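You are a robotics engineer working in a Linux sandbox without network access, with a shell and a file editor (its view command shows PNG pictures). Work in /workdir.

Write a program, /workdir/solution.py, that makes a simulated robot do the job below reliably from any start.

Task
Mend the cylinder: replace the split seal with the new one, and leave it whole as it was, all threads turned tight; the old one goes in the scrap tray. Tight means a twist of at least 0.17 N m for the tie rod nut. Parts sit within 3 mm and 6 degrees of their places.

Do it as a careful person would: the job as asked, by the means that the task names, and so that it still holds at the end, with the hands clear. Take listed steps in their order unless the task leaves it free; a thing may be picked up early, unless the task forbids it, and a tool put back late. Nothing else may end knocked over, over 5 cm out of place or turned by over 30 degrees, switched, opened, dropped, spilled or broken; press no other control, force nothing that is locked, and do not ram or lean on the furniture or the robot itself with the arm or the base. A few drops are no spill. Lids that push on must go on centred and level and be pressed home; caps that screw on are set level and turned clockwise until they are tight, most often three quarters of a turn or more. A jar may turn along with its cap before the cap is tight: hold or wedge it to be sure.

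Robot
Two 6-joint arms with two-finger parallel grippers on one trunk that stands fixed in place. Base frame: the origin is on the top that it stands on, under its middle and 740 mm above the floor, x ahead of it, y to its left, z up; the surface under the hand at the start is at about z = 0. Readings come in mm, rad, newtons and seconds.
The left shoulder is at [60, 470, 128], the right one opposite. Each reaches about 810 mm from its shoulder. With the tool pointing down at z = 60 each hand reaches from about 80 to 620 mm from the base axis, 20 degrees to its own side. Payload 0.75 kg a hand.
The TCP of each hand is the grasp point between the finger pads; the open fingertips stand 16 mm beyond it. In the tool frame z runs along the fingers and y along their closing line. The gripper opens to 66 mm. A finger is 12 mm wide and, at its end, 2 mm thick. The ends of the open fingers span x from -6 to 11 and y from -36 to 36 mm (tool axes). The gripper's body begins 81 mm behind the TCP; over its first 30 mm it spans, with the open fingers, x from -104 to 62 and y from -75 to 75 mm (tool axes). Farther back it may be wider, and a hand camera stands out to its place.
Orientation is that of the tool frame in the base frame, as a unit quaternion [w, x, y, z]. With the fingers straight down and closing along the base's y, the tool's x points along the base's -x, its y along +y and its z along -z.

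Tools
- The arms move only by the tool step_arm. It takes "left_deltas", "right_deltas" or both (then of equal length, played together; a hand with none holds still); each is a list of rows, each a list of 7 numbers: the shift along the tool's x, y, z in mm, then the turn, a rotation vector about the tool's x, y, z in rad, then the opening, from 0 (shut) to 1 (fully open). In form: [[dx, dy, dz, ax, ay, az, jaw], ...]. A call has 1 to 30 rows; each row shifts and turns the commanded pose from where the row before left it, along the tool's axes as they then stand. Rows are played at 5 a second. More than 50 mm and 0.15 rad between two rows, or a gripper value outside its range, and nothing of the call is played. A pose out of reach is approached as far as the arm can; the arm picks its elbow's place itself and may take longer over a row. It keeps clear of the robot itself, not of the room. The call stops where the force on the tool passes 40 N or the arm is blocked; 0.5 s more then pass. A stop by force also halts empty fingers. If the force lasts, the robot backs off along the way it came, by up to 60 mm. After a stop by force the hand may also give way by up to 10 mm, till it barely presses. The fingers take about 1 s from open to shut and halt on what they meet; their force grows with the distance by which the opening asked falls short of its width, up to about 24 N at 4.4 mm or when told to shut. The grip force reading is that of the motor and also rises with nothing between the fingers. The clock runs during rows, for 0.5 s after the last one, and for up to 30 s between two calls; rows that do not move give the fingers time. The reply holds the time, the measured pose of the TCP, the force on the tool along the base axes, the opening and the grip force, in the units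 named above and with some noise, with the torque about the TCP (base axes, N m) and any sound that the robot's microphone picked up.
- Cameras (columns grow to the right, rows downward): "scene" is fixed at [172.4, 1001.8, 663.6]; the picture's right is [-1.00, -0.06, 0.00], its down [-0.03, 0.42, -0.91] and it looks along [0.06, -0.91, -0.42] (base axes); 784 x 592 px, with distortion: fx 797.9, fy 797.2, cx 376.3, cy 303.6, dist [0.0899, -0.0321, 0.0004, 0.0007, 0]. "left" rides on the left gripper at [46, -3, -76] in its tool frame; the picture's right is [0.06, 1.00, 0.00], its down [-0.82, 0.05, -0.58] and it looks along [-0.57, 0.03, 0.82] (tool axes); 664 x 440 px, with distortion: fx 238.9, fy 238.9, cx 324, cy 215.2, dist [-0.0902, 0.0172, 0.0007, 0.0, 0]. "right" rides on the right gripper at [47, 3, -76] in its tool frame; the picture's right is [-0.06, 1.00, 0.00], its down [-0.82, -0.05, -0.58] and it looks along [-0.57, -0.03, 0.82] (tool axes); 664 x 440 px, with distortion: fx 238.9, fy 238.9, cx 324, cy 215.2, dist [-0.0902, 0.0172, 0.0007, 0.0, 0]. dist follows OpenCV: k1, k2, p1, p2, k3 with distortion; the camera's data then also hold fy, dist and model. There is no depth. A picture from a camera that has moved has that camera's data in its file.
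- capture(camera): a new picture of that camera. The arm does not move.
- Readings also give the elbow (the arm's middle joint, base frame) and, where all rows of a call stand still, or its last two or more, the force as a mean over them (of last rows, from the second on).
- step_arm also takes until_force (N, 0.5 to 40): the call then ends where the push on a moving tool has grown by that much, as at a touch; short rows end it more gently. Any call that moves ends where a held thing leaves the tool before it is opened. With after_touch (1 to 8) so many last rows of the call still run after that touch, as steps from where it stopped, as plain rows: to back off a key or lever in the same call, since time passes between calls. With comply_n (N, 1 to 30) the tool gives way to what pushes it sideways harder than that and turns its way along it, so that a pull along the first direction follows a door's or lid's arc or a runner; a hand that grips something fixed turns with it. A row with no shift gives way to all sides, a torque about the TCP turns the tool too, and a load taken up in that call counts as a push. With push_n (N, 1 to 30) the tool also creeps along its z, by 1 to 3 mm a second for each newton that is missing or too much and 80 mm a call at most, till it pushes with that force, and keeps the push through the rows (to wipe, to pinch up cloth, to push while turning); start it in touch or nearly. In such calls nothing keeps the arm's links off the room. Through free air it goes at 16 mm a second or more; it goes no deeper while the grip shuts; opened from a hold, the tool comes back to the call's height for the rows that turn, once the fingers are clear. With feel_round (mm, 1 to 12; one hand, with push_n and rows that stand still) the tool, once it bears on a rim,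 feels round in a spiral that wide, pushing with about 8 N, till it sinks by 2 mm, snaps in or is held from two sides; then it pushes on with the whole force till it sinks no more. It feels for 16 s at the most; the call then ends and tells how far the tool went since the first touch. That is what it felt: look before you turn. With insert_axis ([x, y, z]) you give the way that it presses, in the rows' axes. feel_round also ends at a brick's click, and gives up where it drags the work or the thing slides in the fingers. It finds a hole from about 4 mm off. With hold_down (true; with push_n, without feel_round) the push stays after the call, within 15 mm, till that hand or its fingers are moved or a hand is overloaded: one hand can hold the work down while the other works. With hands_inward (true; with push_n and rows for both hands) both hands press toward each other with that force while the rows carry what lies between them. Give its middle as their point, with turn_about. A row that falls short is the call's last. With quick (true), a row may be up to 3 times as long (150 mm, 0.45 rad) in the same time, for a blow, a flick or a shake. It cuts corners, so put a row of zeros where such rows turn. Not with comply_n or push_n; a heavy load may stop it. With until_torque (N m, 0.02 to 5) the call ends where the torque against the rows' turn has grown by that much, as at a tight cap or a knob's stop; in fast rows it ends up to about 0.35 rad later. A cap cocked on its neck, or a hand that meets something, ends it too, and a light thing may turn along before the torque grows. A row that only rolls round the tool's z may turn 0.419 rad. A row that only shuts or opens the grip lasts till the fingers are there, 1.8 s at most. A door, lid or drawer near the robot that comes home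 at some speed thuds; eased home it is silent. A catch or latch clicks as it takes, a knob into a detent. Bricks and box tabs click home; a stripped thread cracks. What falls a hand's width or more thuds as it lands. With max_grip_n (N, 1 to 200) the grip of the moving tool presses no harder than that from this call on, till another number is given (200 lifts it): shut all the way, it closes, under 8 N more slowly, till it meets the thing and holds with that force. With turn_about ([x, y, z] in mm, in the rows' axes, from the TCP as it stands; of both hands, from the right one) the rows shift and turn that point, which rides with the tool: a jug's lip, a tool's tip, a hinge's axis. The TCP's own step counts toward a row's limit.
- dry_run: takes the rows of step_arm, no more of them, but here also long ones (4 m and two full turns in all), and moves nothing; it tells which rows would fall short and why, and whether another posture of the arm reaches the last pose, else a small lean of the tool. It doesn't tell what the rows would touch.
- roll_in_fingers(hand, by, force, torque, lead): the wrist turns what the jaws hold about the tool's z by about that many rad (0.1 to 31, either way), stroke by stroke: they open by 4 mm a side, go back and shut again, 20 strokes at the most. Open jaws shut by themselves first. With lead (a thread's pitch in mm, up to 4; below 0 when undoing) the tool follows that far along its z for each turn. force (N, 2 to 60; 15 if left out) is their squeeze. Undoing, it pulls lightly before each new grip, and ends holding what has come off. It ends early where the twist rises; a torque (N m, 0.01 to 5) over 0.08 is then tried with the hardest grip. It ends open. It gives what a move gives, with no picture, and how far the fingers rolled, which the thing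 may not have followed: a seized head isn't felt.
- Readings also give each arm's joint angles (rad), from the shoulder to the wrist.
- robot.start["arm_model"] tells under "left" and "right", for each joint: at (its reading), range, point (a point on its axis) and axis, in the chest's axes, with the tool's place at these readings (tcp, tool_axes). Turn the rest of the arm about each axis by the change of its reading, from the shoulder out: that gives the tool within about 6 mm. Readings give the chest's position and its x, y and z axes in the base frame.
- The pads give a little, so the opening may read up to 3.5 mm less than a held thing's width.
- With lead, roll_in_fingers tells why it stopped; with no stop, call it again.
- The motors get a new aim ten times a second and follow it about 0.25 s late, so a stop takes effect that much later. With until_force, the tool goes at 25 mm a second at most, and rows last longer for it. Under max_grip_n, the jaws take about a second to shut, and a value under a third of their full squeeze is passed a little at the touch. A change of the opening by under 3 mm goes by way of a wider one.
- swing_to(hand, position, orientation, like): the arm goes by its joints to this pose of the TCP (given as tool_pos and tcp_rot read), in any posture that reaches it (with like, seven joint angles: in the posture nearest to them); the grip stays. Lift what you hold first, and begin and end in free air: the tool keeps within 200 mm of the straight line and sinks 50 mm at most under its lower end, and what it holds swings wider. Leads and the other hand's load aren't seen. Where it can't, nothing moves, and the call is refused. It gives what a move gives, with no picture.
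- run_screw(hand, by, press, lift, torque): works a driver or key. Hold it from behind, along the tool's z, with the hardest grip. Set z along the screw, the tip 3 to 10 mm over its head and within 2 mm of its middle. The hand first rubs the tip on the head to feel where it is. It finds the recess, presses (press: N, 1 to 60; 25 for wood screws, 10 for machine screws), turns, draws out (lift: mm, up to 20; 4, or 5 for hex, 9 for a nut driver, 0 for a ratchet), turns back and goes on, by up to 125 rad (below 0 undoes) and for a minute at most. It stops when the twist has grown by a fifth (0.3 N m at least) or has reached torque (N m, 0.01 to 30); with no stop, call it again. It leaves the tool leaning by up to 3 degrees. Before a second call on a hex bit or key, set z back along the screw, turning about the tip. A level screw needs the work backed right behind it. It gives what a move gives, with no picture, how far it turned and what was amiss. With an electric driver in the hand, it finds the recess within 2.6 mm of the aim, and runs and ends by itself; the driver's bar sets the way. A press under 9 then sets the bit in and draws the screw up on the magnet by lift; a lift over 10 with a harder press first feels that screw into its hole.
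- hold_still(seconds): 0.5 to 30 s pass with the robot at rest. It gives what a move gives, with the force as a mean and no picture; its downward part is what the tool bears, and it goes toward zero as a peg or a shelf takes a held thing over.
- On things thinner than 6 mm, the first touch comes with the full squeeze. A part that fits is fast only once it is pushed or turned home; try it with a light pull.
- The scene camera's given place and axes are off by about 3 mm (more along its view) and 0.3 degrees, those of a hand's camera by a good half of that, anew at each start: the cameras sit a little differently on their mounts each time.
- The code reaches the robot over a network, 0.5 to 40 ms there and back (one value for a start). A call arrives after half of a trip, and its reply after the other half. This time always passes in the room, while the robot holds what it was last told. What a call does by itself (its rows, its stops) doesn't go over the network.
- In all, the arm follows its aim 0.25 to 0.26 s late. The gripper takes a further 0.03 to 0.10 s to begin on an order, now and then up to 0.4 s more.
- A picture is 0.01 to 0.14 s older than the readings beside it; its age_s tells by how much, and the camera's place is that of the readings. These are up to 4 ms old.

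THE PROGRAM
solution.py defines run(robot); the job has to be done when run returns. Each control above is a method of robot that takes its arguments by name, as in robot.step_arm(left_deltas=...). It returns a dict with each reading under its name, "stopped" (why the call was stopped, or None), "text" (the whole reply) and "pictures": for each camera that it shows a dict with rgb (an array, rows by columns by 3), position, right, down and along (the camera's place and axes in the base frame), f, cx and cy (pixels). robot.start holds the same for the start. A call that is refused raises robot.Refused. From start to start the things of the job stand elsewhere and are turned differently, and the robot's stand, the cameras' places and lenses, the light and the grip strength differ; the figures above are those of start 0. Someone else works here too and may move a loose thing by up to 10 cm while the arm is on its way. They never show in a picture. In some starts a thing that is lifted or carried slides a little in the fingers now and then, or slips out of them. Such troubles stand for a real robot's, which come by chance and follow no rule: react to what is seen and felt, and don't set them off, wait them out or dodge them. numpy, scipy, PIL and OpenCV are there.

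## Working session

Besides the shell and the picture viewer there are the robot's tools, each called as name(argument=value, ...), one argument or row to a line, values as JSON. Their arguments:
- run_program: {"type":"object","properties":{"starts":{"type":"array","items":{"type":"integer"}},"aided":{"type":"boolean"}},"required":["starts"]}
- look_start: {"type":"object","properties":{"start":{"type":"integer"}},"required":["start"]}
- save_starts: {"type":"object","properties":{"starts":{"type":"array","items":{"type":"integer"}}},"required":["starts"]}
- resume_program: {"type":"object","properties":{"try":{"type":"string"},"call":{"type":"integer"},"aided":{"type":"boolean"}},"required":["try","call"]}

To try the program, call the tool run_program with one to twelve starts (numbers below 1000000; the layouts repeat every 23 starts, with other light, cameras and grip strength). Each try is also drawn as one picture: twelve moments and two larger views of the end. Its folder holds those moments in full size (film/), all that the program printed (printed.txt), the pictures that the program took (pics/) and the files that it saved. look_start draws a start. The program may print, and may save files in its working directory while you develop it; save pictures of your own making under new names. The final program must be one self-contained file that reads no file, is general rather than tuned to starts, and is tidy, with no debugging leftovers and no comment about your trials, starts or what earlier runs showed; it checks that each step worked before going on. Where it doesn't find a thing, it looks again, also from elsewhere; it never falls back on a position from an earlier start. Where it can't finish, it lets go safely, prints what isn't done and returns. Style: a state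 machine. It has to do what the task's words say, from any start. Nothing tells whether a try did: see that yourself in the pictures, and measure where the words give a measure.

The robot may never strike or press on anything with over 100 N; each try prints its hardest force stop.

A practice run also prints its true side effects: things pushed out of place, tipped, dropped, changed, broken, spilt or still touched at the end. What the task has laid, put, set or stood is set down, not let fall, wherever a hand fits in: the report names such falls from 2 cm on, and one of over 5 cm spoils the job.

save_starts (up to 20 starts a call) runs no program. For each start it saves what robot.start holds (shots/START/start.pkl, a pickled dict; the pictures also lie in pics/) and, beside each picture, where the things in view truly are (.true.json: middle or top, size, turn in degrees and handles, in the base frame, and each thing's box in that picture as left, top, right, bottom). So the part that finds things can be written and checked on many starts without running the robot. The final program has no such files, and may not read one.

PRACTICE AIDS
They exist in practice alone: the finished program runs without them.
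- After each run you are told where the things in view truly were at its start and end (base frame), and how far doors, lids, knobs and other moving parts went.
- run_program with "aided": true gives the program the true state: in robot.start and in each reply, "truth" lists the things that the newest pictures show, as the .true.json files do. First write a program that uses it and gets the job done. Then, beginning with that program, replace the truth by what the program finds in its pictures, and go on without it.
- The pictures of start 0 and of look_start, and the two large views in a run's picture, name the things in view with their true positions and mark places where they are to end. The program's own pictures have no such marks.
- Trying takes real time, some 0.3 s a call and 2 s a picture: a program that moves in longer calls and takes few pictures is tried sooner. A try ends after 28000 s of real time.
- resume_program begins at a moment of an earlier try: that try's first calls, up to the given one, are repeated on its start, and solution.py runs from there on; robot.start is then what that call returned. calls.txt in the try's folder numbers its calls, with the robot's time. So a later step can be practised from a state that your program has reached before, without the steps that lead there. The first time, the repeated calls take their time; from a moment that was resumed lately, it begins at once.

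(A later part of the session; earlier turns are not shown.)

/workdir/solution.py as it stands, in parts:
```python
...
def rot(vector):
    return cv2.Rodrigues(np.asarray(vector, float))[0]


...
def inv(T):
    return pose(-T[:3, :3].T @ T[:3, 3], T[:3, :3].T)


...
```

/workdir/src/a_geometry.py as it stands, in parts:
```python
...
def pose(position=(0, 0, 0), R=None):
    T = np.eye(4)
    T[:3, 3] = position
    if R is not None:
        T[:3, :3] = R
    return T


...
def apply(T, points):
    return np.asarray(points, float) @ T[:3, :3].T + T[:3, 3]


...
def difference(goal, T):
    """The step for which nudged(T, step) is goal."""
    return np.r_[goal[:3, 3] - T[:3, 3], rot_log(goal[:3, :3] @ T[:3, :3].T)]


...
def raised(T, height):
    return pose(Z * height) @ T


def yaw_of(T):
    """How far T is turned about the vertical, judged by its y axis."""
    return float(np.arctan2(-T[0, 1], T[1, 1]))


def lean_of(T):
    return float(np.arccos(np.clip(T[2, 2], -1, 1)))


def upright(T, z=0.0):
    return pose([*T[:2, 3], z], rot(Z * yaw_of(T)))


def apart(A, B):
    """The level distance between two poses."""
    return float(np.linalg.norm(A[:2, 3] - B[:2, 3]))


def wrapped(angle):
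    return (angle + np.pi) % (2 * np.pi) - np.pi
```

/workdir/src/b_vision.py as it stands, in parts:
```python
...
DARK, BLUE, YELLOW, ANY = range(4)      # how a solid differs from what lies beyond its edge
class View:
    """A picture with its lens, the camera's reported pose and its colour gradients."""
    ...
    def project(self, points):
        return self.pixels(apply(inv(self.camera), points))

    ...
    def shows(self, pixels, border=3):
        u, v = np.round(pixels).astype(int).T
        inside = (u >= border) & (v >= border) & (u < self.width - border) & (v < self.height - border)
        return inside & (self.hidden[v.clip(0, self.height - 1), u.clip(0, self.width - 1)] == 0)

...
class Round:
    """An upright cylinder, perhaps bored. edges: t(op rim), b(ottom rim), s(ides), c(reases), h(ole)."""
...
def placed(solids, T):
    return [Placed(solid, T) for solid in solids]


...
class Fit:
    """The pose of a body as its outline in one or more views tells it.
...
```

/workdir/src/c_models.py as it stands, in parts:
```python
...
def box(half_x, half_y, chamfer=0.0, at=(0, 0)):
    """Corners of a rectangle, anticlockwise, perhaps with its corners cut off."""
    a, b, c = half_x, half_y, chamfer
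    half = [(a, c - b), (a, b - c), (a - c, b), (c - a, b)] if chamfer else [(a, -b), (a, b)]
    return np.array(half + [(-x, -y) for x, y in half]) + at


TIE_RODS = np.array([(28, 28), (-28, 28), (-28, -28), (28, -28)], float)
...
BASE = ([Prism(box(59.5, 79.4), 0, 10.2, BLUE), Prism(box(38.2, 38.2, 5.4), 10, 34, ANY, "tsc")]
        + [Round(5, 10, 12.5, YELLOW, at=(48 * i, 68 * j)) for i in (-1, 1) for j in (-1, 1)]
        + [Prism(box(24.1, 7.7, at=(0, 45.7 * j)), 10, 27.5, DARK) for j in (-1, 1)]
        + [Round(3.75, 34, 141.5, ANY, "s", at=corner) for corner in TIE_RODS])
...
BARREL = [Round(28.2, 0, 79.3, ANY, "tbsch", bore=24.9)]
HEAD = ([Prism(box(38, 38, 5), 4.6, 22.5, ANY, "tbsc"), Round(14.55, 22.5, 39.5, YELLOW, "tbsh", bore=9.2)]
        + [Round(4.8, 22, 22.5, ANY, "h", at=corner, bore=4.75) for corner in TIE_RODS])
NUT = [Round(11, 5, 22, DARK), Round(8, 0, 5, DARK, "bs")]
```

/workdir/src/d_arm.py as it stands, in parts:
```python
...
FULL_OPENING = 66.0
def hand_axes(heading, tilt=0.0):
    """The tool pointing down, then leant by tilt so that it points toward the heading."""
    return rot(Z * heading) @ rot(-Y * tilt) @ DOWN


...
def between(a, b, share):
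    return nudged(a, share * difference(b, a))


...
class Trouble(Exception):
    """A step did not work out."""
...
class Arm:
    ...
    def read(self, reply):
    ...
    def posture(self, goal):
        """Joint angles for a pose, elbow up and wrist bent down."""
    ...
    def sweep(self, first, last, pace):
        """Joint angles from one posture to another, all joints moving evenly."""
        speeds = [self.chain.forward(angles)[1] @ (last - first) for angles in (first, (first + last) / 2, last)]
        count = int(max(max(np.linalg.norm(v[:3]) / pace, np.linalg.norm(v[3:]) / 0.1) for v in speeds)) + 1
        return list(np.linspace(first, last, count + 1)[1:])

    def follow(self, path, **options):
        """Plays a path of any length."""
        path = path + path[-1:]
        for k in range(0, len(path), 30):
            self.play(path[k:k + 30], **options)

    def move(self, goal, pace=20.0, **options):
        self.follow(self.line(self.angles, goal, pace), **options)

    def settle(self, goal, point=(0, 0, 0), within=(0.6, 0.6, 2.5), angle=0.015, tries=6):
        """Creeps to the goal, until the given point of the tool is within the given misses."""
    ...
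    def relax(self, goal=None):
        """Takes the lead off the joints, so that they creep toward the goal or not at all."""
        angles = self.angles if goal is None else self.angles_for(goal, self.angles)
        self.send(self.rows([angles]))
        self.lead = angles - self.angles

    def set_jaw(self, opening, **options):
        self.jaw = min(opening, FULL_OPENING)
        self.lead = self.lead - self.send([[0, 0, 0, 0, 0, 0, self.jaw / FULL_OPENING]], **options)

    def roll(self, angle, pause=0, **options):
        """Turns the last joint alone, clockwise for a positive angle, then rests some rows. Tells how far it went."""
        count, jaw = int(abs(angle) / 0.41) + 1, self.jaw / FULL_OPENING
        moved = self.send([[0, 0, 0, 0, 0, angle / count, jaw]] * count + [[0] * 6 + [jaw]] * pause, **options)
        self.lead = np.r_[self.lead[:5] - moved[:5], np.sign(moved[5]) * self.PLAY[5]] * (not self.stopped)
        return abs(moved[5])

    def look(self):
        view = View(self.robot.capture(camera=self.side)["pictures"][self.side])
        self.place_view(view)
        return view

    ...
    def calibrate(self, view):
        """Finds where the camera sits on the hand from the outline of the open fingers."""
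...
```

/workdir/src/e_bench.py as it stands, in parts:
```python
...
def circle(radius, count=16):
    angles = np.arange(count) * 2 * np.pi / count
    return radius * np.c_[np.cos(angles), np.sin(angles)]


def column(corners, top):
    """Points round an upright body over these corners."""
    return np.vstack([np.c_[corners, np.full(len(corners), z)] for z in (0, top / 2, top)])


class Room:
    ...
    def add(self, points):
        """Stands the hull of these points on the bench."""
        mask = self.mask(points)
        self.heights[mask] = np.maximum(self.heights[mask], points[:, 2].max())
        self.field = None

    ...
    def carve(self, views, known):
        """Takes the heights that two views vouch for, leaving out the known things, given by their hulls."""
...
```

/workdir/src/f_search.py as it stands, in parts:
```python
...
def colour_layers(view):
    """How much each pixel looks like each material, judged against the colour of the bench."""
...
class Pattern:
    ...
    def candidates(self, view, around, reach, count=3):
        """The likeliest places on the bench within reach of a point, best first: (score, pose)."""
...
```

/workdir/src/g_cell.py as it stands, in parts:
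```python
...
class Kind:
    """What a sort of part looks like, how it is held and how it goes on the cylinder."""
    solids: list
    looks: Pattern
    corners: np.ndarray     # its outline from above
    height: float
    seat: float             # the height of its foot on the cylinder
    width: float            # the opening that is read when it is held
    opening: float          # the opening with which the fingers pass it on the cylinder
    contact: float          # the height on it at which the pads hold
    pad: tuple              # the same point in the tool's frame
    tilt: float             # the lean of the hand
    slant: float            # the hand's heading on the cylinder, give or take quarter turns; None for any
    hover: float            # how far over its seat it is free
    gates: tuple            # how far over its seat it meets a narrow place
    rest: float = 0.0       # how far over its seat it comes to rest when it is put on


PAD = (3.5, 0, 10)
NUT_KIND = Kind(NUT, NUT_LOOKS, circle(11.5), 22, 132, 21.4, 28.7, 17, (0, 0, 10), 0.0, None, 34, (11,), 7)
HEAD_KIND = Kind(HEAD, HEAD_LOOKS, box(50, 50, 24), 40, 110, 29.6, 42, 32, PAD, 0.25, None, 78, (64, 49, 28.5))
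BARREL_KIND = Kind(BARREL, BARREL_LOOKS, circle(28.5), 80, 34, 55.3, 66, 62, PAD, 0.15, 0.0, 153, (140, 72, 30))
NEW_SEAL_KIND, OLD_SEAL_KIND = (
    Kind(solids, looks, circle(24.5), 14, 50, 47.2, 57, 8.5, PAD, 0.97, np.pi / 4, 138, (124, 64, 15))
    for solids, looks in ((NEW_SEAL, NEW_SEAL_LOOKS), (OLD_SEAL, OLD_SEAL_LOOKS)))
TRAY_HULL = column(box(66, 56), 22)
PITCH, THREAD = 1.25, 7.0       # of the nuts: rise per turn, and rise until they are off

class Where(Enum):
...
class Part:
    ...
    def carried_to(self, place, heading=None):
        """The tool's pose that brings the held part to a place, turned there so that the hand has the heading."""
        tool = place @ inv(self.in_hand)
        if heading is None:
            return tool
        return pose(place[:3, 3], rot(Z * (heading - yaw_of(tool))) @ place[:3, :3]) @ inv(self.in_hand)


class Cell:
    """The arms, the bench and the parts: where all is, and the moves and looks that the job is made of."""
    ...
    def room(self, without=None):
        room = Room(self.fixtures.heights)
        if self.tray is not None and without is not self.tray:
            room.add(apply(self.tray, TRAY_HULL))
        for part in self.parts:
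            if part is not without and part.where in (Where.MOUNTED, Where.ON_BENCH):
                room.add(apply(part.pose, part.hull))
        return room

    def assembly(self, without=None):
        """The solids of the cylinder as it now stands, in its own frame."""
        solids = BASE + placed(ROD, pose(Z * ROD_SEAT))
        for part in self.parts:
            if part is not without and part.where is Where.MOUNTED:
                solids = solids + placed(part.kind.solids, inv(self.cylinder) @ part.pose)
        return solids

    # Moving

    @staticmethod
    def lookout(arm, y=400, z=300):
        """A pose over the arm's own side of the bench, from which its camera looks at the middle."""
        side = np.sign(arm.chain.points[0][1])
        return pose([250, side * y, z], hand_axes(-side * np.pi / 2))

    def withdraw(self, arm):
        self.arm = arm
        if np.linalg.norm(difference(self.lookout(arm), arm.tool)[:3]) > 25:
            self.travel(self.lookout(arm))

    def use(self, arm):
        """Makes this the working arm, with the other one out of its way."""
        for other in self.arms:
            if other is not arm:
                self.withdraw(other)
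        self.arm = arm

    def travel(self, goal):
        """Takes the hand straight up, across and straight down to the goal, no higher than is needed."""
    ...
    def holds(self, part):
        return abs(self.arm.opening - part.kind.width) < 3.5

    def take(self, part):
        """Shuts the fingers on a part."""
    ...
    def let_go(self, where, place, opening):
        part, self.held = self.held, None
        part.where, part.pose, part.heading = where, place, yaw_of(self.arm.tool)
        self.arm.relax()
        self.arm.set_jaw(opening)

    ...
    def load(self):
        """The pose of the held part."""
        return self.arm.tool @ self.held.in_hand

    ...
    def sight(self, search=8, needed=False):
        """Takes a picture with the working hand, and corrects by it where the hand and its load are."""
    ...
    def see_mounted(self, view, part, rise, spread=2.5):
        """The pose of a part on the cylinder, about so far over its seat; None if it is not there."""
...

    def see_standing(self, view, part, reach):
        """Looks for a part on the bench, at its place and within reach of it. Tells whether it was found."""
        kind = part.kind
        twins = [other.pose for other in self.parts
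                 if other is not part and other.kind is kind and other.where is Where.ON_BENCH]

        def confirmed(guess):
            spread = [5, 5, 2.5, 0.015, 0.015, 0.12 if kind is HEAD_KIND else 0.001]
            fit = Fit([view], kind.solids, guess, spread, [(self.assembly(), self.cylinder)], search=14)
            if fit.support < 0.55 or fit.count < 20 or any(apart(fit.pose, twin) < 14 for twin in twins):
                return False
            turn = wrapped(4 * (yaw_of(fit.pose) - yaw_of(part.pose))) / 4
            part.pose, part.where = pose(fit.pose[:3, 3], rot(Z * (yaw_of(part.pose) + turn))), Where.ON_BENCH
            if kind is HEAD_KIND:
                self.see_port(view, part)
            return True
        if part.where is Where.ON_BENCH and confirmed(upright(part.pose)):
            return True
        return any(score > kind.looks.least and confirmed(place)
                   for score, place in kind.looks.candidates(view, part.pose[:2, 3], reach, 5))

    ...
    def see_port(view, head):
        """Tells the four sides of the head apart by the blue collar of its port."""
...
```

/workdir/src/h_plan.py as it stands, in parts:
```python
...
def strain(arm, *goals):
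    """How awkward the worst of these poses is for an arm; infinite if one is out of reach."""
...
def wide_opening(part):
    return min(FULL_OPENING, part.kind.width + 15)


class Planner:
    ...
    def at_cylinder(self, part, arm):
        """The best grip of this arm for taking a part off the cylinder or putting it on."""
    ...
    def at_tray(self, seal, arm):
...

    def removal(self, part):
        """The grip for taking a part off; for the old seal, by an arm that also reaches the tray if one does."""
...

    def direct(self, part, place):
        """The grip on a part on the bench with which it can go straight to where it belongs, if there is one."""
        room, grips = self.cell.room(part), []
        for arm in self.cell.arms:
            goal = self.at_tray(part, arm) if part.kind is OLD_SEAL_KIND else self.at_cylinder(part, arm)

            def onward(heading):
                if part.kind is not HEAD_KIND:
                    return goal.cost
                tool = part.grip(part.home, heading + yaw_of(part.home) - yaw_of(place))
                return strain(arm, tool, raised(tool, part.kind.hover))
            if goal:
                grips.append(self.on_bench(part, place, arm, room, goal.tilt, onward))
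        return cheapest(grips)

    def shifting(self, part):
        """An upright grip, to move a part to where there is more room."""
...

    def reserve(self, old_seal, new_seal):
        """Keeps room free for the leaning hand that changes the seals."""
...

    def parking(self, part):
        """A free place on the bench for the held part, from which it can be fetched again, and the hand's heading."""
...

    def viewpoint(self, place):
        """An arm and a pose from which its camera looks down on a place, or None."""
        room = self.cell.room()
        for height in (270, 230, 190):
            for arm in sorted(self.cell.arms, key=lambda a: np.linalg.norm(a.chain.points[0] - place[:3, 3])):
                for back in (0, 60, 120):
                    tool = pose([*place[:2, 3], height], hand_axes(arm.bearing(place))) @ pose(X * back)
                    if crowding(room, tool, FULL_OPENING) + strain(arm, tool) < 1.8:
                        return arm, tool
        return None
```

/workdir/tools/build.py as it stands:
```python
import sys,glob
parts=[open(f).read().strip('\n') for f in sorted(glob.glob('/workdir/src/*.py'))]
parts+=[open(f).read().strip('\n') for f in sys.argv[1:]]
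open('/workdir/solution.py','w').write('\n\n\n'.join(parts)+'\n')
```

```bash
cd /workdir; python3 - <<'E'
import re
p='src/g_cell.py'; s=open(p).read()
s=s.replace('''TRAY_HULL = column(box(66, 56), 22)
''','''WHOLE = (BASE + placed(BARREL, pose(Z * BARREL_KIND.seat)) + placed(HEAD, pose(Z * HEAD_KIND.seat))
         + [solid for corner in TIE_RODS for solid in placed(NUT, pose([*corner, NUT_KIND.seat]))])
FIXED_HULLS = (column(box(60, 80), 13), column(box(38, 54), 34), column(box(32, 32), 146), column(circle(8), 174))
TRUNK_HULL = column(circle(55), 440)
TRAY_HULL, TRAY_FLOOR = column(box(66, 56), 22), 4.0
''')
s=s.replace('''    rest: float = 0.0       # how far over its seat it comes to rest when it is put on

''','''    rest: float = 0.0       # how far over its seat it comes to rest when it is put on

    @property
    def clear(self):
        """How far over the grip the fingertips are clear of it."""
        return self.height - self.contact + 14

''')
s=s.replace('''            if part is not without and part.where in (Where.MOUNTED, Where.ON_BENCH):
                room.add(apply(part.pose, part.hull))
''','''            if part is not without and part.where in (Where.MOUNTED, Where.ON_BENCH):
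                room.add(apply(part.pose, part.hull))
            elif part.where is Where.LOST:
                room.add(apply(upright(part.pose), column(circle(150), part.kind.height + 20)))
''')
a=s.index('    def see_standing'); b=s.index('    @staticmethod\n    def see_port')
s=s[:a]+'''    def see_cylinder(self, view):
        """Looks for the whole cylinder. From then on, places are reckoned from where this view shows it."""
        for score, guess in CYLINDER_LOOKS.candidates(view, np.array([280, 0]), 450):
            if score > CYLINDER_LOOKS.least:
                fit = Fit([view], WHOLE, guess, [8, 8, 3, 0.004, 0.004, 0.1], search=8)
                if fit.support > 0.55:
                    self.cylinder = upright(fit.pose)
                    view.camera = self.cylinder @ inv(fit.pose) @ view.camera
                    return True
        return False

    def see_tray(self, views, around, reach):
        found = [TRAY_LOOKS.candidates(view, around[:2, 3], reach, 1)[0] for view in views]
        score, place = max(found, key=lambda candidate: candidate[0])
        if score > TRAY_LOOKS.least:
            self.tray = place
        return score > TRAY_LOOKS.least

    def tray_is_there(self, view):
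        """Whether the view shows the tray's floor all round the place of its middle."""
        floor = np.vstack([circle(radius, 24) for radius in (15, 30, 42)])
        pixels = view.project(apply(self.tray, np.c_[floor, np.full(len(floor), TRAY_FLOOR)]))
        u, v = np.round(pixels[view.shows(pixels)]).astype(int).T
        layers = colour_layers(view)
        return len(u) > 15 and layers["orange"][v, u].mean() > 0.5 and layers["bench"][v, u].mean() < 0.15

    def see_in_tray(self, view, seal):
        fit = Fit([view], [Round(24, 0, 14, ANY, "th", bore=13)], raised(upright(seal.pose), TRAY_FLOOR),
                  [8, 8, 2, 0.03, 0.03, 0.001], search=30)
        return fit.support > 0.45 and fit.count > 20 and apart(fit.pose, self.tray) < 45

    def see_standing(self, views, part, reach):
        """Looks for a part on the bench, at its place and within reach of it. Tells whether it was found."""
        kind = part.kind
        twins = [other.pose for other in self.parts
                 if other is not part and other.kind is kind and other.where is Where.ON_BENCH]

        def confirmed(view, guess):
            spread = [5, 5, 2.5, 0.015, 0.015, 0.12 if kind is HEAD_KIND else 0.001]
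            fit = Fit([view], kind.solids, guess, spread, [(self.assembly(), self.cylinder)], search=14)
            if fit.support < 0.55 or fit.count < 20 or any(apart(fit.pose, twin) < 14 for twin in twins):
                return False
            turn = wrapped(4 * (yaw_of(fit.pose) - yaw_of(part.pose))) / 4
            part.pose, part.where = pose(fit.pose[:3, 3], rot(Z * (yaw_of(part.pose) + turn))), Where.ON_BENCH
            if kind is HEAD_KIND:
                self.see_port(view, part)
            return True
        if part.where is Where.ON_BENCH and confirmed(views[-1], upright(part.pose)):
            return True
        found = [(score, view, place) for view in views
                 for score, place in kind.looks.candidates(view, part.pose[:2, 3], reach, 5) if score > kind.looks.least]
        return any(confirmed(view, place) for _, view, place in sorted(found, key=lambda candidate: -candidate[0]))

'''+s[b:]
open(p,'w').write(s)

p='src/h_plan.py'; s=open(p).read()
s=s.replace('''    def viewpoint(self, place):
        """An arm and a pose from which its camera looks down on a place, or None."""
        room = self.cell.room()
        for height in (270, 230, 190):
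            for arm in sorted(self.cell.arms, key=lambda a: np.linalg.norm(a.chain.points[0] - place[:3, 3])):
                for back in (0, 60, 120):''','''    def viewpoint(self, place):
        """An arm and a pose from which its camera looks down on a place, or None."""
        room, arms = self.cell.room(), [self.cell.arm] if self.cell.held else self.cell.arms
        for height in (270, 230, 190):
            for arm in sorted(arms, key=lambda a: np.linalg.norm(a.chain.points[0] - place[:3, 3])):
                for back in (60, 0, 120):''')
s=s.replace('''    def direct(self, part, place):''','''    def fitting(self, part):
        """The heading with which the part goes on the cylinder as it is now held, or None."""
        arm = self.cell.arm
        grip = self.at_cylinder(part, arm)
        if not grip:
            return None
        tool = part.carried_to(part.home, None if part.kind is HEAD_KIND else grip.heading)
        lean = np.pi - lean_of(tool)
        if abs(lean - grip.tilt) > 0.12 or strain(arm, tool, raised(tool, part.kind.hover)) == np.inf:
            return None
        return yaw_of(tool)

    def direct(self, part, place):''')
open(p,'w').write(s)
E
cat > src/i_job.py <<'E'
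# --------------------------------------------------------------------------------------
# The job, as a state machine
# --------------------------------------------------------------------------------------


class State(Enum):
    SURVEY = auto()     # find the cylinder, the new seal, the tray and the free room
    CHOOSE = auto()     # pick the part whose turn it is
    UNSCREW = auto()    # turn a nut off its thread
    GRIP = auto()       # take hold of a part on the cylinder
    LIFT = auto()       # lift the held part clear, and see where it is to go
    PARK = auto()       # set it down on the bench
    SCRAP = auto()      # lay it in the scrap tray
    FETCH = auto()      # pick a part up from the bench
    FIT = auto()        # put it on the cylinder
    SCREW = auto()      # run a nut down to its seat
    TIGHTEN = auto()    # turn a nut tight
    SEARCH = auto()     # look for a part that is not where it was
    RECOVER = auto()    # get the hand free after a step that failed
    GIVE_UP = auto()
    FINISH = auto()
    DONE = auto()


class Job:
    OVER_ROD = 205.0            # the height of the tool at which the fingers pass over the piston rod
    SWING = 2.85                # how far the wrist turns each way in a stroke
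    TIGHT, ENOUGH = 0.215, 0.3  # twists as read, with the wrist's friction: the least to accept, and the most to give
    PATIENCE, STEPS = 8, 400    # the most failures with one part, and the most steps in all

    def __init__(self, robot):
        self.cell = Cell(robot)
        self.planner = Planner(self.cell)
        self.part, self.surveyed, self.failures = None, False, []

    def run(self):
        state = State.SURVEY
        for _ in range(self.STEPS):
            state = self.step(state)
            if state is State.DONE:
                return
        self.step(State.GIVE_UP)
        self.step(State.FINISH)

    def step(self, state):
        """Does the work of one state and gives the next."""
        try:
            return getattr(self, state.name.lower())()
        except (Trouble, self.cell.robot.Refused) as trouble:
            print(f"{state.name.lower()}: {trouble}")
            self.failures.append(self.part)
            if state in (State.GIVE_UP, State.FINISH):
                return State.FINISH if state is State.GIVE_UP else State.DONE
            return State.RECOVER if self.failures.count(self.part) < self.PATIENCE else State.GIVE_UP

    # Finding things

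    def survey(self):
        cell = self.cell
        for arm in cell.arms:
            cell.hover(arm, 400, 300)
            if not arm.calibrate(View(cell.robot.start["pictures"][arm.side])) and not arm.calibrate(arm.look()):
                raise Trouble(f"the {arm.side} camera does not show its fingers")
        views = [View(cell.robot.capture(camera="scene")["pictures"]["scene"])]
        if not any(map(cell.see_cylinder, views)) and not any(cell.see_cylinder(arm.look()) for arm in cell.tour()):
            raise Trouble("the cylinder is not found")
        self.list_parts()
        views += [cell.sight(35) for _ in cell.tour()]
        self.new_seal.where = Where.LOST
        if not cell.see_standing(views, self.new_seal, 450) | cell.see_tray(views, cell.cylinder, 500):
            raise Trouble("neither the new seal nor the scrap tray is found")
        cell.map_bench(views)
        if cell.tray is None:
            self.find_tray(cell.cylinder, 500)
        self.planner.reserve(self.old_seal, self.new_seal)
        self.surveyed = True
        return State.CHOOSE

    def list_parts(self):
        cylinder = self.cell.cylinder
        self.nuts = [Part(f"nut {k + 1}", NUT_KIND, cylinder, TIE_RODS[i]) for k, i in enumerate((0, 2, 1, 3))]
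        self.head, self.barrel = Part("head", HEAD_KIND, cylinder), Part("barrel", BARREL_KIND, cylinder)
        self.old_seal, self.new_seal = Part("split seal", OLD_SEAL_KIND, cylinder), Part("new seal", NEW_SEAL_KIND, cylinder)
        self.cell.parts = [*self.nuts, self.head, self.barrel, self.old_seal, self.new_seal]

    def views_around(self, place):
        """Views down on the bench, from over a place and from ever farther round it."""
        for offset in (np.zeros(2), *circle(130, 4), *circle(280, 8)):
            found = self.planner.viewpoint(pose([*offset, 0]) @ place)
            if found:
                arm, tool = found
                self.cell.use(arm)
                self.cell.travel(tool)
                yield self.cell.sight(20)

    def find_tray(self, around, reach):
        if not any(self.cell.see_tray([view], around, reach) for view in self.views_around(around)):
            raise Trouble("the scrap tray is not found")

    def search(self):
        cell, part = self.cell, self.part
        for view in self.views_around(part.pose):
            if apart(part.pose, part.home) < 15:
                seen = cell.see_mounted(view, part, part.kind.rest)
                if seen is not None:
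                    part.where, part.pose = Where.MOUNTED, raised(part.home, part.kind.rest)
                    return State.CHOOSE
            if cell.see_standing([view], part, 450):
                return State.CHOOSE
        raise Trouble(f"the {part.name} is not found")

    # The order of the work

    def pending(self):
        """The parts that still need work, in the order of the work, each with the state that begins it."""
        from_bench = {Where.ON_BENCH: State.FETCH, Where.LOST: State.SEARCH, Where.HELD: State.LIFT}
        work = [(part, State.SEARCH) for part in self.cell.parts if part.where is Where.LOST]
        if self.old_seal.where is Where.MOUNTED:
            work += [(nut, State.UNSCREW) for nut in self.nuts if nut.where is Where.MOUNTED]
            work += [(part, State.GRIP) for part in (self.head, self.barrel, self.old_seal) if part.where is Where.MOUNTED]
        for part in (self.old_seal, self.new_seal, self.barrel, self.head, *self.nuts):
            if part.where in from_bench:
                work.append((part, from_bench[part.where]))
            elif part.kind is NUT_KIND and part.rise > 0:
                work.append((part, State.SCREW))
        return work + [(nut, State.TIGHTEN) for nut in self.nuts if not nut.tight]

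    def choose(self):
        work = self.pending()
        if not work:
            return State.FINISH
        self.part, state = work[0]
        return state

    # Working at the cylinder

    def way_in(self, part, heading):
        """The tool's poses over the cylinder, and just clear of a part on it; a leaning hand comes from behind."""
        grip = part.grip(part.pose, heading)
        back = rot(Z * heading) @ X * (35 if part.kind.tilt > 0.5 else 0)
        return pose(Z * (self.OVER_ROD - grip[2, 3]) - back) @ grip, raised(grip, part.kind.clear)

    def reach_in(self, part):
        """Brings the open fingers round a part on the cylinder, unless they are there."""
        cell, arm = self.cell, self.cell.arm
        heading = yaw_of(arm.tool)
        if np.linalg.norm(difference(part.grip(part.pose, heading), arm.tool)[:3]) > 8:
            grip = self.planner.removal(part)
            arm, heading = grip.arm, grip.heading
            cell.use(arm)
            arm.set_jaw(part.kind.opening)
            high, near = self.way_in(part, heading)
            cell.travel(high)
            cell.sight(20, needed=True)
            for share in (0.5, 1) if high[2, 3] - near[2, 3] > 60 else (1,):
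                arm.move(between(high, near, share), 10)
                view = cell.sight(needed=True)
            if part.kind is NUT_KIND and part.rise > 0:
                self.measure(view, part)
            arm.settle(near, within=(0.9, 0.9, 6))
            arm.move(part.grip(part.pose, heading), 5, touching=True)
        arm.settle(part.grip(part.pose, heading), part.kind.pad)

    def measure(self, view, nut):
        """Takes from a view how far a nut stands over its seat."""
        seen = self.cell.see_mounted(view, nut, nut.rise, 4)
        if seen is not None:
            nut.pose = raised(nut.home, np.clip(seen[2, 3] - nut.home[2, 3], 0.1, THREAD))

    def draw_back(self, part):
        """Takes the open fingers off a part on the cylinder. Gives the view from just over it."""
        arm = self.cell.arm
        high, near = self.way_in(part, yaw_of(arm.tool))
        arm.move(near, 6, touching=True)
        view = self.cell.sight()
        arm.move(high, 12)
        return view

    def regrip(self, nut, twist):
        """Turns the open fingers round a nut until the wrist has a twist, and shuts them on it."""
        arm = self.cell.arm
        arm.relax(nut.grip(nut.pose, yaw_of(arm.tool)))
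        arm.roll(twist - arm.twist)
        arm.set_jaw(0)
        if not self.cell.holds(nut):
            raise Trouble(f"the fingers shut to {arm.opening:.0f} mm, not on {nut.name}")

    def unscrew(self):
        cell, nut = self.cell, self.part
        self.reach_in(nut)
        arm, rise, nut.tight = cell.arm, nut.rise, False
        for _ in range(12):
            self.regrip(nut, self.SWING)
            rise += arm.roll(-2 * self.SWING) * PITCH / (2 * np.pi)
            nut.pose = raised(nut.home, min(rise, THREAD))
            if rise > THREAD + 0.4:
                break
            arm.set_jaw(nut.kind.opening)
        cell.take(nut)
        start = arm.tool
        arm.move(raised(start, 11), 4, touching=True)
        if arm.tool[2, 3] < start[2, 3] + 5 or not cell.holds(nut):
            arm.move(start, 4, touching=True)
            cell.let_go(Where.MOUNTED, raised(nut.home, THREAD / 2), nut.kind.opening)
            raise Trouble(f"{nut.name} is still on its thread")
        return State.LIFT

    def grip(self):
        self.reach_in(self.part)
        self.cell.sight()
        self.cell.take(self.part)
        return State.LIFT

    def lift(self):
        cell, part, arm = self.cell, self.part, self.cell.arm
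        if apart(cell.load, part.home) < 12:
            heading = yaw_of(arm.tool)
            for rise in (*sorted(part.kind.gates)[:-1], part.kind.hover):
                if rise > cell.load[2, 3] - part.home[2, 3] + 8:
                    arm.move(part.carried_to(raised(part.home, rise), heading), 5, touching=True)
                    cell.sight()
        else:
            cell.rise(max(0, 40 - cell.load[2, 3]), 8)
            cell.sight()
        if part is self.old_seal:
            return State.SCRAP if self.planner.at_tray(part, arm) else State.PARK
        if self.old_seal.where is Where.MOUNTED or self.planner.fitting(part) is None:
            return State.PARK
        return State.FIT

    def fit(self):
        cell, part, arm, kind = self.cell, self.part, self.cell.arm, self.part.kind
        heading = self.planner.fitting(part)

        def goal(rise, offset=(0, 0)):
            place = pose([*offset, rise]) @ part.home
            return part.carried_to(place, None if kind is HEAD_KIND else heading)

        def lowered_to(rise, offset):
            arm.move(goal(max(rise, kind.rest - 5), offset), 4, touching=True)
            return cell.load[2, 3] - part.home[2, 3]
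        cell.travel(goal(kind.hover + 4))
        cell.sight(20, needed=True)
        for gate in kind.gates:
            for offset in (np.zeros(2), np.zeros(2), *circle(1.3, 4)):
                arm.move(goal(gate + 6, offset), 6, touching=gate != kind.gates[0])
                cell.sight(needed=True)
                arm.settle(goal(gate + 6, offset), part.in_hand[:3, 3], (0.6, 0.6, 3))
                if lowered_to(gate - 12, offset) < max(gate - 4, (gate + kind.rest) / 2):
                    break
            else:
                raise Trouble(f"the {part.name} does not go down past {gate:.0f} mm over its seat")
        if lowered_to(0 - 5, offset) > kind.rest + 2:
            arm.move(goal(kind.rest - 12), 3, touching=True)
        cell.sight()
        if cell.load[2, 3] - part.home[2, 3] > kind.rest + 2:
            raise Trouble(f"the {part.name} does not reach its seat")
        cell.let_go(Where.MOUNTED, raised(part.home, kind.rest), kind.opening)
        if kind is not NUT_KIND:
            self.check_seated(self.draw_back(part), part)
        return State.CHOOSE

    def check_seated(self, view, part):
        seen = self.cell.see_mounted(view, part, 0)
        if seen is None or seen[2, 3] > part.home[2, 3] + 2.5:
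            print(f"the {part.name} is not seen on its seat")

    def screw(self):
        cell, nut = self.cell, self.part
        self.reach_in(nut)
        arm = cell.arm
        for _ in range(9):
            self.regrip(nut, -self.SWING)
            turned = arm.roll(2 * self.SWING, until_torque=0.17)
            seated = bool(arm.stopped)
            nut.pose = raised(nut.home, max(0.1, nut.rise - turned * PITCH / (2 * np.pi)))
            arm.set_jaw(nut.kind.opening)
            if seated:
                break
        self.measure(self.draw_back(nut), nut)
        if nut.rise > 1.8:
            raise Trouble(f"{nut.name} has stopped {nut.rise:.1f} mm over its seat")
        nut.pose = nut.home
        return State.CHOOSE

    def tighten(self):
        """Turns a nut in small steps until the twist is enough or has stopped growing."""
        cell, nut = self.cell, self.part
        self.reach_in(nut)
        arm, twists = cell.arm, []
        self.regrip(nut, -1.0)
        while arm.twist < self.SWING - 0.15 and sum(twist > 0.16 for twist in twists) < 6:
            arm.roll(0.1, pause=3)
            twists.append(arm.moment @ -arm.tool[:3, 2])
            if np.mean(twists[-2:]) > self.ENOUGH:
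                break
        nut.tight = len(twists) > 1 and np.mean(sorted(twists)[-2:]) > self.TIGHT and cell.holds(nut)
        arm.set_jaw(nut.kind.opening)
        self.draw_back(nut)
        if not nut.tight:
            raise Trouble(f"the twist on {nut.name} has only reached {max(twists):.2f} N m")
        return State.CHOOSE

    # Working at the bench

    def park(self):
        cell, part, arm = self.cell, self.part, self.cell.arm
        place, heading = self.planner.parking(part)
        cell.travel(part.carried_to(raised(place, 25), heading))
        cell.sight()
        arm.move(part.carried_to(raised(place, -5), heading), 5, touching=True)
        if cell.load[2, 3] > 6 or not cell.holds(part):
            raise Trouble(f"the {part.name} does not come down on the bench")
        cell.let_go(Where.ON_BENCH, upright(cell.load), wide_opening(part))
        cell.rise(part.kind.clear + 25)
        if not cell.see_standing([cell.sight()], part, 60):
            part.where = Where.LOST
        return State.CHOOSE

    def scrap(self):
        cell, seal, arm = self.cell, self.part, self.cell.arm
        grip = self.planner.at_tray(seal, arm)

        def goal(height):
            turned = pose(R=hand_axes(grip.heading, grip.tilt))
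            hull = apply(turned @ seal.in_hand, seal.hull)
            return pose([*cell.tray[:2, 3] - hull[:, :2].mean(0), TRAY_FLOOR + height - hull[:, 2].min()]) @ turned
        cell.travel(goal(40))
        if not cell.tray_is_there(cell.sight()):
            cell.rise(60)
            self.find_tray(cell.tray, 200)
            return State.LIFT
        arm.move(goal(1), 5, touching=True)
        cell.let_go(Where.SCRAPPED, cell.load, FULL_OPENING)
        cell.rise(45)
        if not cell.see_in_tray(cell.sight(), seal):
            print("the split seal is not seen in the tray")
        return State.CHOOSE

    def fetch(self):
        cell, part = self.cell, self.part
        grip = self.planner.direct(part, part.pose) or self.planner.shifting(part)
        if not grip:
            raise Trouble(f"neither hand can get at the {part.name}")
        arm, planned = grip.arm, part.pose

        def goal(height):
            return raised(part.grip(part.pose, grip.heading, grip.tilt), height)
        cell.use(arm)
        arm.set_jaw(wide_opening(part))
        cell.travel(goal(part.kind.clear + 35))
        for height in (part.kind.clear, None):
            if not cell.see_standing([cell.sight()], part, 130):
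                part.where = Where.LOST
                return State.CHOOSE
            if apart(part.pose, planned) > 12:
                return State.CHOOSE
            if height:
                arm.move(goal(height), 8)
        arm.settle(goal(part.kind.clear), part.kind.pad, (0.9, 0.9, 6))
        arm.move(goal(0), 5, touching=True)
        arm.settle(goal(0), part.kind.pad, (0.7, 0.7, 2))
        cell.take(part)
        return State.LIFT

    # Ending

    def recover(self):
        cell, part, arm = self.cell, self.part, self.cell.arm
        if not self.surveyed:
            return State.SURVEY
        arm.relax()
        if cell.held and cell.holds(cell.held):
            return State.LIFT
        if cell.held:
            cell.let_go(Where.LOST, cell.load, part.kind.opening)
        arm.set_jaw(max(arm.jaw, part.kind.opening))
        arm.move(raised(arm.tool, max(0, self.OVER_ROD - arm.tool[2, 3])), 8, touching=True)
        return State.CHOOSE

    def give_up(self):
        """Sets down what the hand holds, or lets go of it where it is if it is round the rods."""
        cell, part = self.cell, self.cell.held
        if part and apart(cell.load, part.home) < 12 and cell.load[2, 3] < part.home[2, 3] + part.kind.gates[0]:
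            cell.let_go(Where.LOST, cell.load, part.kind.opening)
        elif part:
            self.park()
        elif self.part:
            cell.arm.set_jaw(max(cell.arm.jaw, self.part.kind.opening))
        return State.FINISH

    def finish(self):
        work = self.pending() if self.surveyed else []
        if not self.surveyed:
            print("Not done: the cylinder has not been touched.")
        elif work:
            print("Not done: " + ", ".join(f"{part.name} ({state.name.lower()})" for part, state in work))
        else:
            print("The cylinder has its new seal and is whole and tight; the split seal is in the scrap tray.")
        for arm in self.cell.arms if self.surveyed else ():
            self.cell.withdraw(arm)
        return State.DONE


def run(robot):
    Job(robot).run()
E
python3 - <<'E'
p='/workdir/src/g_cell.py'; s=open(p).read()
s=s.replace('''    def withdraw(self, arm):''','''    def hover(self, arm, y, z):
        """Takes an arm from one of its lookouts, or from where it starts, straight to another."""
        self.arm = arm
        arm.follow(arm.sweep(arm.angles, arm.posture(self.lookout(arm, y, z)), 30))

    def tour(self):
        """Leads each hand in over the middle of the bench and back, with halts for looking."""
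        for arm in self.arms:
            for y, z in ((400, 300), (230, 290), (60, 280)):
                self.hover(arm, y, z)
                yield arm
            self.hover(arm, 400, 300)

    def withdraw(self, arm):''')
s=s.replace('''    def assembly(self, without=None):''','''    def map_bench(self, views):
        """Maps all that stands on the bench and has no part in the job."""
        known = [apply(self.cylinder, hull) for hull in FIXED_HULLS[:1]] + [apply(self.cylinder, column(box(55, 55), 174))]
        known += [apply(part.pose, part.hull) for part in self.parts if part.where is Where.ON_BENCH]
        known += [] if self.tray is None else [apply(self.tray, TRAY_HULL)]
        self.fixtures.carve(views, known)
        for hull in (TRUNK_HULL, *(apply(self.cylinder, hull) for hull in FIXED_HULLS)):
            self.fixtures.add(hull)

    def assembly(self, without=None):''')
open(p,'w').write(s)
E
cat > dev/hook.py <<'E'
import pickle, os, sys, time, types, io
np.set_printoptions(suppress=True,linewidth=220,precision=1)
LOG=open('log.txt','w',buffering=1)
def log(*a): print(*a,file=LOG)
DEG=np.array([1,1,1,57.3,57.3,57.3])
RESUME=None
class Spy:
    def __init__(s,robot,n=0): s.r=robot; s.n=n; s.start=robot.start; s.Refused=robot.Refused; s.truth=robot.start.get('truth'); s.t=0; s.calls=open('replies.txt','w',buffering=1); s.pic=None
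    def __getattr__(s,k):
        if k.startswith('__'): raise AttributeError(k)
        def f(**kw):
            s.n+=1; r=getattr(s.r,k)(**kw)
            if k=='capture': s.truth=r.get('truth'); s.pic=r['pictures'][kw['camera']]
            s.t=r.get('time_s',s.t); side='left' if 'left_deltas' in kw or kw.get('hand')=='left' else 'right'
            extra=[l for l in r['text'].split('\n') if not l.startswith(('left_','right_','chest','time_s','left joints','right joints','stops so far'))]
            if k!='capture' and extra: log('   !',s.n,[e[:150] for e in extra])
            print(s.n,s.t,k,{a:(b if not a.endswith('deltas') else len(b)) for a,b in kw.items()},side,*([r.get(side+x) for x in ('_tool_pos','_ft_force','_moment','_width','_grasp_force')] if k!='capture' else []),file=s.calls)
            return r
        return f
    def true(s,name,near=None):
        L=[t for t in s.truth or [] if name in t['name'] and 'centre' in t]
        if near is not None: L=sorted(L,key=lambda t:np.linalg.norm(np.array(t['centre'])-near))[:1]
        return [(t['centre'][:2],t['foot_top_z'],t['yaw'],t['tilt']) for t in L]
KINDS={k:v for k,v in list(globals().items()) if k.endswith('_KIND')}
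def register():
    G=register.__globals__
    class M(types.ModuleType):
        def __getattr__(s,k):
            try: return G[k]
            except KeyError: raise AttributeError(k)
    sys.modules[G['__name__']]=M(G['__name__'])
class P(pickle.Pickler):
    def persistent_id(s,o):
        if isinstance(o,Spy): return 'robot'
        if isinstance(o,Kind): return next(k for k,v in KINDS.items() if v is o)
        if isinstance(o,Enum): return f'{type(o).__name__}.{o.name}'
class U(pickle.Unpickler):
    def persistent_load(s,k): return R if k=='robot' else eval(k)
    def find_class(s,m,n): return globals()[n] if n in ('Job','Cell','Planner','Part','Arm','Chain','PoseError','Room') else super().find_class(m,n)
def dump(o,name):
    import gzip
    with gzip.open(name,'wb',1) as f: P(f).dump(o)
def undump(name):
    import gzip
    return U(gzip.open(name,'rb')).load()
def tname(p): return p.name if p.kind is not NUT_KIND else 'nut'
def wrap(cls,name):
    def deco(f):
        old=getattr(cls,name); setattr(cls,name,lambda *a,**k: f(old,*a,**k))
    return deco
def shift(cell): return getattr(cell,'shift',np.zeros(3))
def world(cell,T): return np.r_[T[:3,3]+shift(cell),np.degrees([yaw_of(T),lean_of(T)])]
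@wrap(Job,'step')
def _(old,job,state):
    for a in job.cell.arms: a.reply=None
    job.cell.fixtures.field=None
    dump((job,state),f'state{R.n}.pkl') if state is not State.CHOOSE else None
    if state is not State.CHOOSE: log(f'== {state.name} {job.part and job.part.name} call {R.n} t {R.t} cpu {time.process_time():.0f}')
    n=len(job.failures); new=old(job,state)
    if len(job.failures)>n: log('   FAILED ->',new.name)
    return new
_print=print
def print(*a,**k):
    if 'file' not in k: _print('   PRINT',*a,file=LOG)
    _print(*a,**k)
@wrap(Cell,'see_cylinder')
def _(old,cell,view):
    ok=old(cell,view); t=R.true('piston rod')
    if ok and t: cell.shift=np.r_[np.array(t[0][0])-cell.cylinder[:2,3],0]
    log('  cylinder',ok and cell.cylinder[:3,3],ok and np.degrees(yaw_of(cell.cylinder)),t); return ok
FITS=[]
_Fit=Fit.__init__
def _init(s,*a,**k): _Fit(s,*a,**k); FITS.append(s)
Fit.__init__=_init
def fits():
    r=' '.join(f'{f.support:.2f}/{f.count}' for f in FITS); FITS.clear(); return r
@wrap(Cell,'sight')
def _(old,cell,*a,**k):
    t=cell.arm.tool; FITS.clear(); p=cell.held; h=p and p.in_hand
    try: return old(cell,*a,**k)
    finally:
        a_=cell.arm
        log('  sight',R.n,a_.side[0],fits(),'fix',difference(a_.tool,t)*DEG,'at',a_.tool[:3,3]+shift(cell),*(('load',world(cell,cell.load),'slid',difference(p.in_hand,h)*DEG,R.true(tname(p),cell.load[:3,3])) if p else ()))
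        pic=dict(R.pic); pic['rgb']=cv2.imencode('.png',np.asarray(pic['rgb']))[1]
        pickle.dump((pic,a_.tool@a_.mount,a_.tool,a_.opening,cell.cylinder,[(q.name,q.where.name,q.pose if q is not p else cell.load) for q in cell.parts],R.truth),open(f'view{R.n}.pkl','wb'))
@wrap(Cell,'see_standing')
def _(old,cell,views,part,reach):
    FITS.clear(); ok=old(cell,views,part,reach); log('  standing',part.name,ok,fits(),world(cell,part.pose),R.true(tname(part),part.pose[:3,3]),part.port); return ok
@wrap(Cell,'see_mounted')
def _(old,cell,view,part,*a):
    FITS.clear(); r=old(cell,view,part,*a); log('  mounted',part.name,fits(),r is not None and difference(r,part.home)*DEG,R.true(tname(part),part.home[:3,3]),R.true('piston rod')); return r
@wrap(Cell,'see_tray')
def _(old,cell,*a):
    ok=old(cell,*a); log('  tray',ok,ok and world(cell,cell.tray),R.true('tray')); return ok
@wrap(Cell,'see_in_tray')
def _(old,cell,*a):
    FITS.clear(); ok=old(cell,*a); log('  in tray',ok,fits(),R.true('split'),R.true('tray')); return ok
@wrap(Cell,'travel')
def _(old,cell,goal):
    n=R.n; old(cell,goal); log('  travel',cell.arm.side[0],n,R.n,goal[:3,3]+shift(cell),'heading %.0f'%np.degrees(yaw_of(goal)),'q',np.round(cell.arm.angles,2).tolist(),'miss',difference(cell.arm.tool,goal)[:3])
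@wrap(Arm,'settle')
def _(old,arm,goal,point=(0,0,0),*a,**k):
    n=R.n; ok=old(arm,goal,point,*a,**k); log('  settle',ok,R.n-n,difference(arm.tool@pose(point),goal@pose(point))*DEG); return ok
@wrap(Arm,'move')
def _(old,arm,goal,*a,**k):
    try: old(arm,goal,*a,**k)
    finally:
        if k.get('touching'): log('  move',R.n,'z %.1f'%goal[2,3],'miss',difference(arm.tool,goal)*DEG,'F',arm.force)
@wrap(Arm,'roll')
def _(old,arm,angle,*a,**k):
    r=old(arm,angle,*a,**k)
    if arm.jaw==0: log('  roll',R.n,'%.2f %.2f M %.2f w %.1f g %.1f'%(angle,r,arm.moment[2],arm.opening,arm.grip_force),arm.tool[:3,3])
    return r
@wrap(Cell,'take')
def _(old,cell,part):
    try: old(cell,part)
    finally: log('  take',R.n,cell.arm.opening,cell.arm.grip_force,part.in_hand is not None and apply(part.in_hand,Z*part.kind.contact))
def run(robot):
    global R
    register()
    if 'arm_model' in robot.start:
        R=Spy(robot); Job(R).run()
    else:
        name,n=open('/workdir/dev/resume.txt').read().split(); R=Spy(robot,int(n)); job,state=undump(f'/workdir/runs/{name}/state{n}.pkl')
        for _ in range(job.STEPS):
            state=job.step(state)
            if state is State.DONE: break
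    log('END',R.n,R.t,time.process_time())
E
python3 tools/build.py dev/hook.py && cd v && python3 -c "
import sys; sys.path.insert(0,'/workdir'); import solution"
```

```text
(no output)
```

run_program(
  starts=[0],
  aided=true,
)

```text
start 0: the program ran to its end; ended at 629 s after 343 calls; force stops 0; side effects: none; picture: runs/017_start0/film.png
truly, at the start (base frame, mm): piston rod middle [243.0, 0.0, 98.0], turned -90.0 degrees; new seal middle [122.0, -71.0, 7.0], turned -128.0 degrees; cylinder barrel middle [243.0, 0.0, 74.0], turned -90.0 degrees; cylinder head middle [237.0, 0.0, 129.0], turned -90.0 degrees; tie rod nut middle [215.0, 28.0, 143.0], turned -90.0 degrees; tie rod nut middle [271.0, 28.0, 143.0], turned -90.0 degrees; tie rod nut middle [215.0, -28.0, 143.0], turned -90.0 degrees; tie rod nut middle [271.0, -28.0, 143.0], turned -90.0 degrees; scrap tray top [262.0, -176.0, 4.0], turned -56.0 degrees; scrap tray middle [262.0, -176.0, 11.0], turned -56.0 degrees; yellow-capped suction cup middle [68.0, -230.0, 22.0], turned -80.0 degrees; leaflet middle [571.0, -73.0, 133.0], turned -101.0 degrees
truly, at the end (base frame, mm): piston rod middle [243.0, 0.0, 98.0], turned -92.0 degrees; new seal middle [122.0, -71.0, 7.0], turned -128.0 degrees; cylinder barrel middle [242.0, 232.0, 40.0], turned -53.0 degrees; cylinder head middle [86.0, 139.0, 20.0], turned -78.0 degrees; tie rod nut middle [315.0, 141.0, 11.0], turned -122.0 degrees; tie rod nut middle [239.0, 141.0, 11.0], turned -74.0 degrees; tie rod nut middle [347.0, -275.0, 11.0], turned -124.0 degrees; tie rod nut middle [289.0, -318.0, 11.0], turned -146.0 degrees; split seal middle [385.0, 176.0, 7.0], turned -53.0 degrees; scrap tray top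 [262.0, -176.0, 4.0], turned -56.0 degrees; brass stem nut middle [278.0, 480.0, 7.0], turned -90.0 degrees; bellows cup middle [348.0, 480.0, 15.0], turned -90.0 degrees; backing plate middle [206.0, 550.0, 16.0], turned -90.0 degrees; brass stem nut middle [278.0, 545.0, 7.0], turned -90.0 degrees; plate rest middle [206.0, 550.0, 6.0], turned -90.0 degrees; bellows cup middle [348.0, 545.0, 15.0], turned -90.0 degrees
scrap: the left hand has no free way to [ 263. -177.   69.]
scrap: the left hand has no free way to [ 263. -177.   69.]
scrap: the left hand has no free way to [ 263. -177.   69.]
scrap: the left hand has no free way to [ 267. -181.   66.]
scrap: the left hand has no free way to [ 267. -181.   66.]
scrap: the left hand has no free way to [ 267. -181.   66.]
scrap: the left hand has no free way to [ 267. -182.   66.]
scrap: the left hand has no free way to [ 266. -182.   66.]
Not done: split seal (fetch), new seal (fetch), barrel (fetch), head (fetch), nut 1 (fetch), nut 2 (fetch), nut 3 (fetch), nut 4 (fetch), nut 1 (tighten), nut 2 (tighten), nut 3 (tighten), nut 4 (tighten)
```

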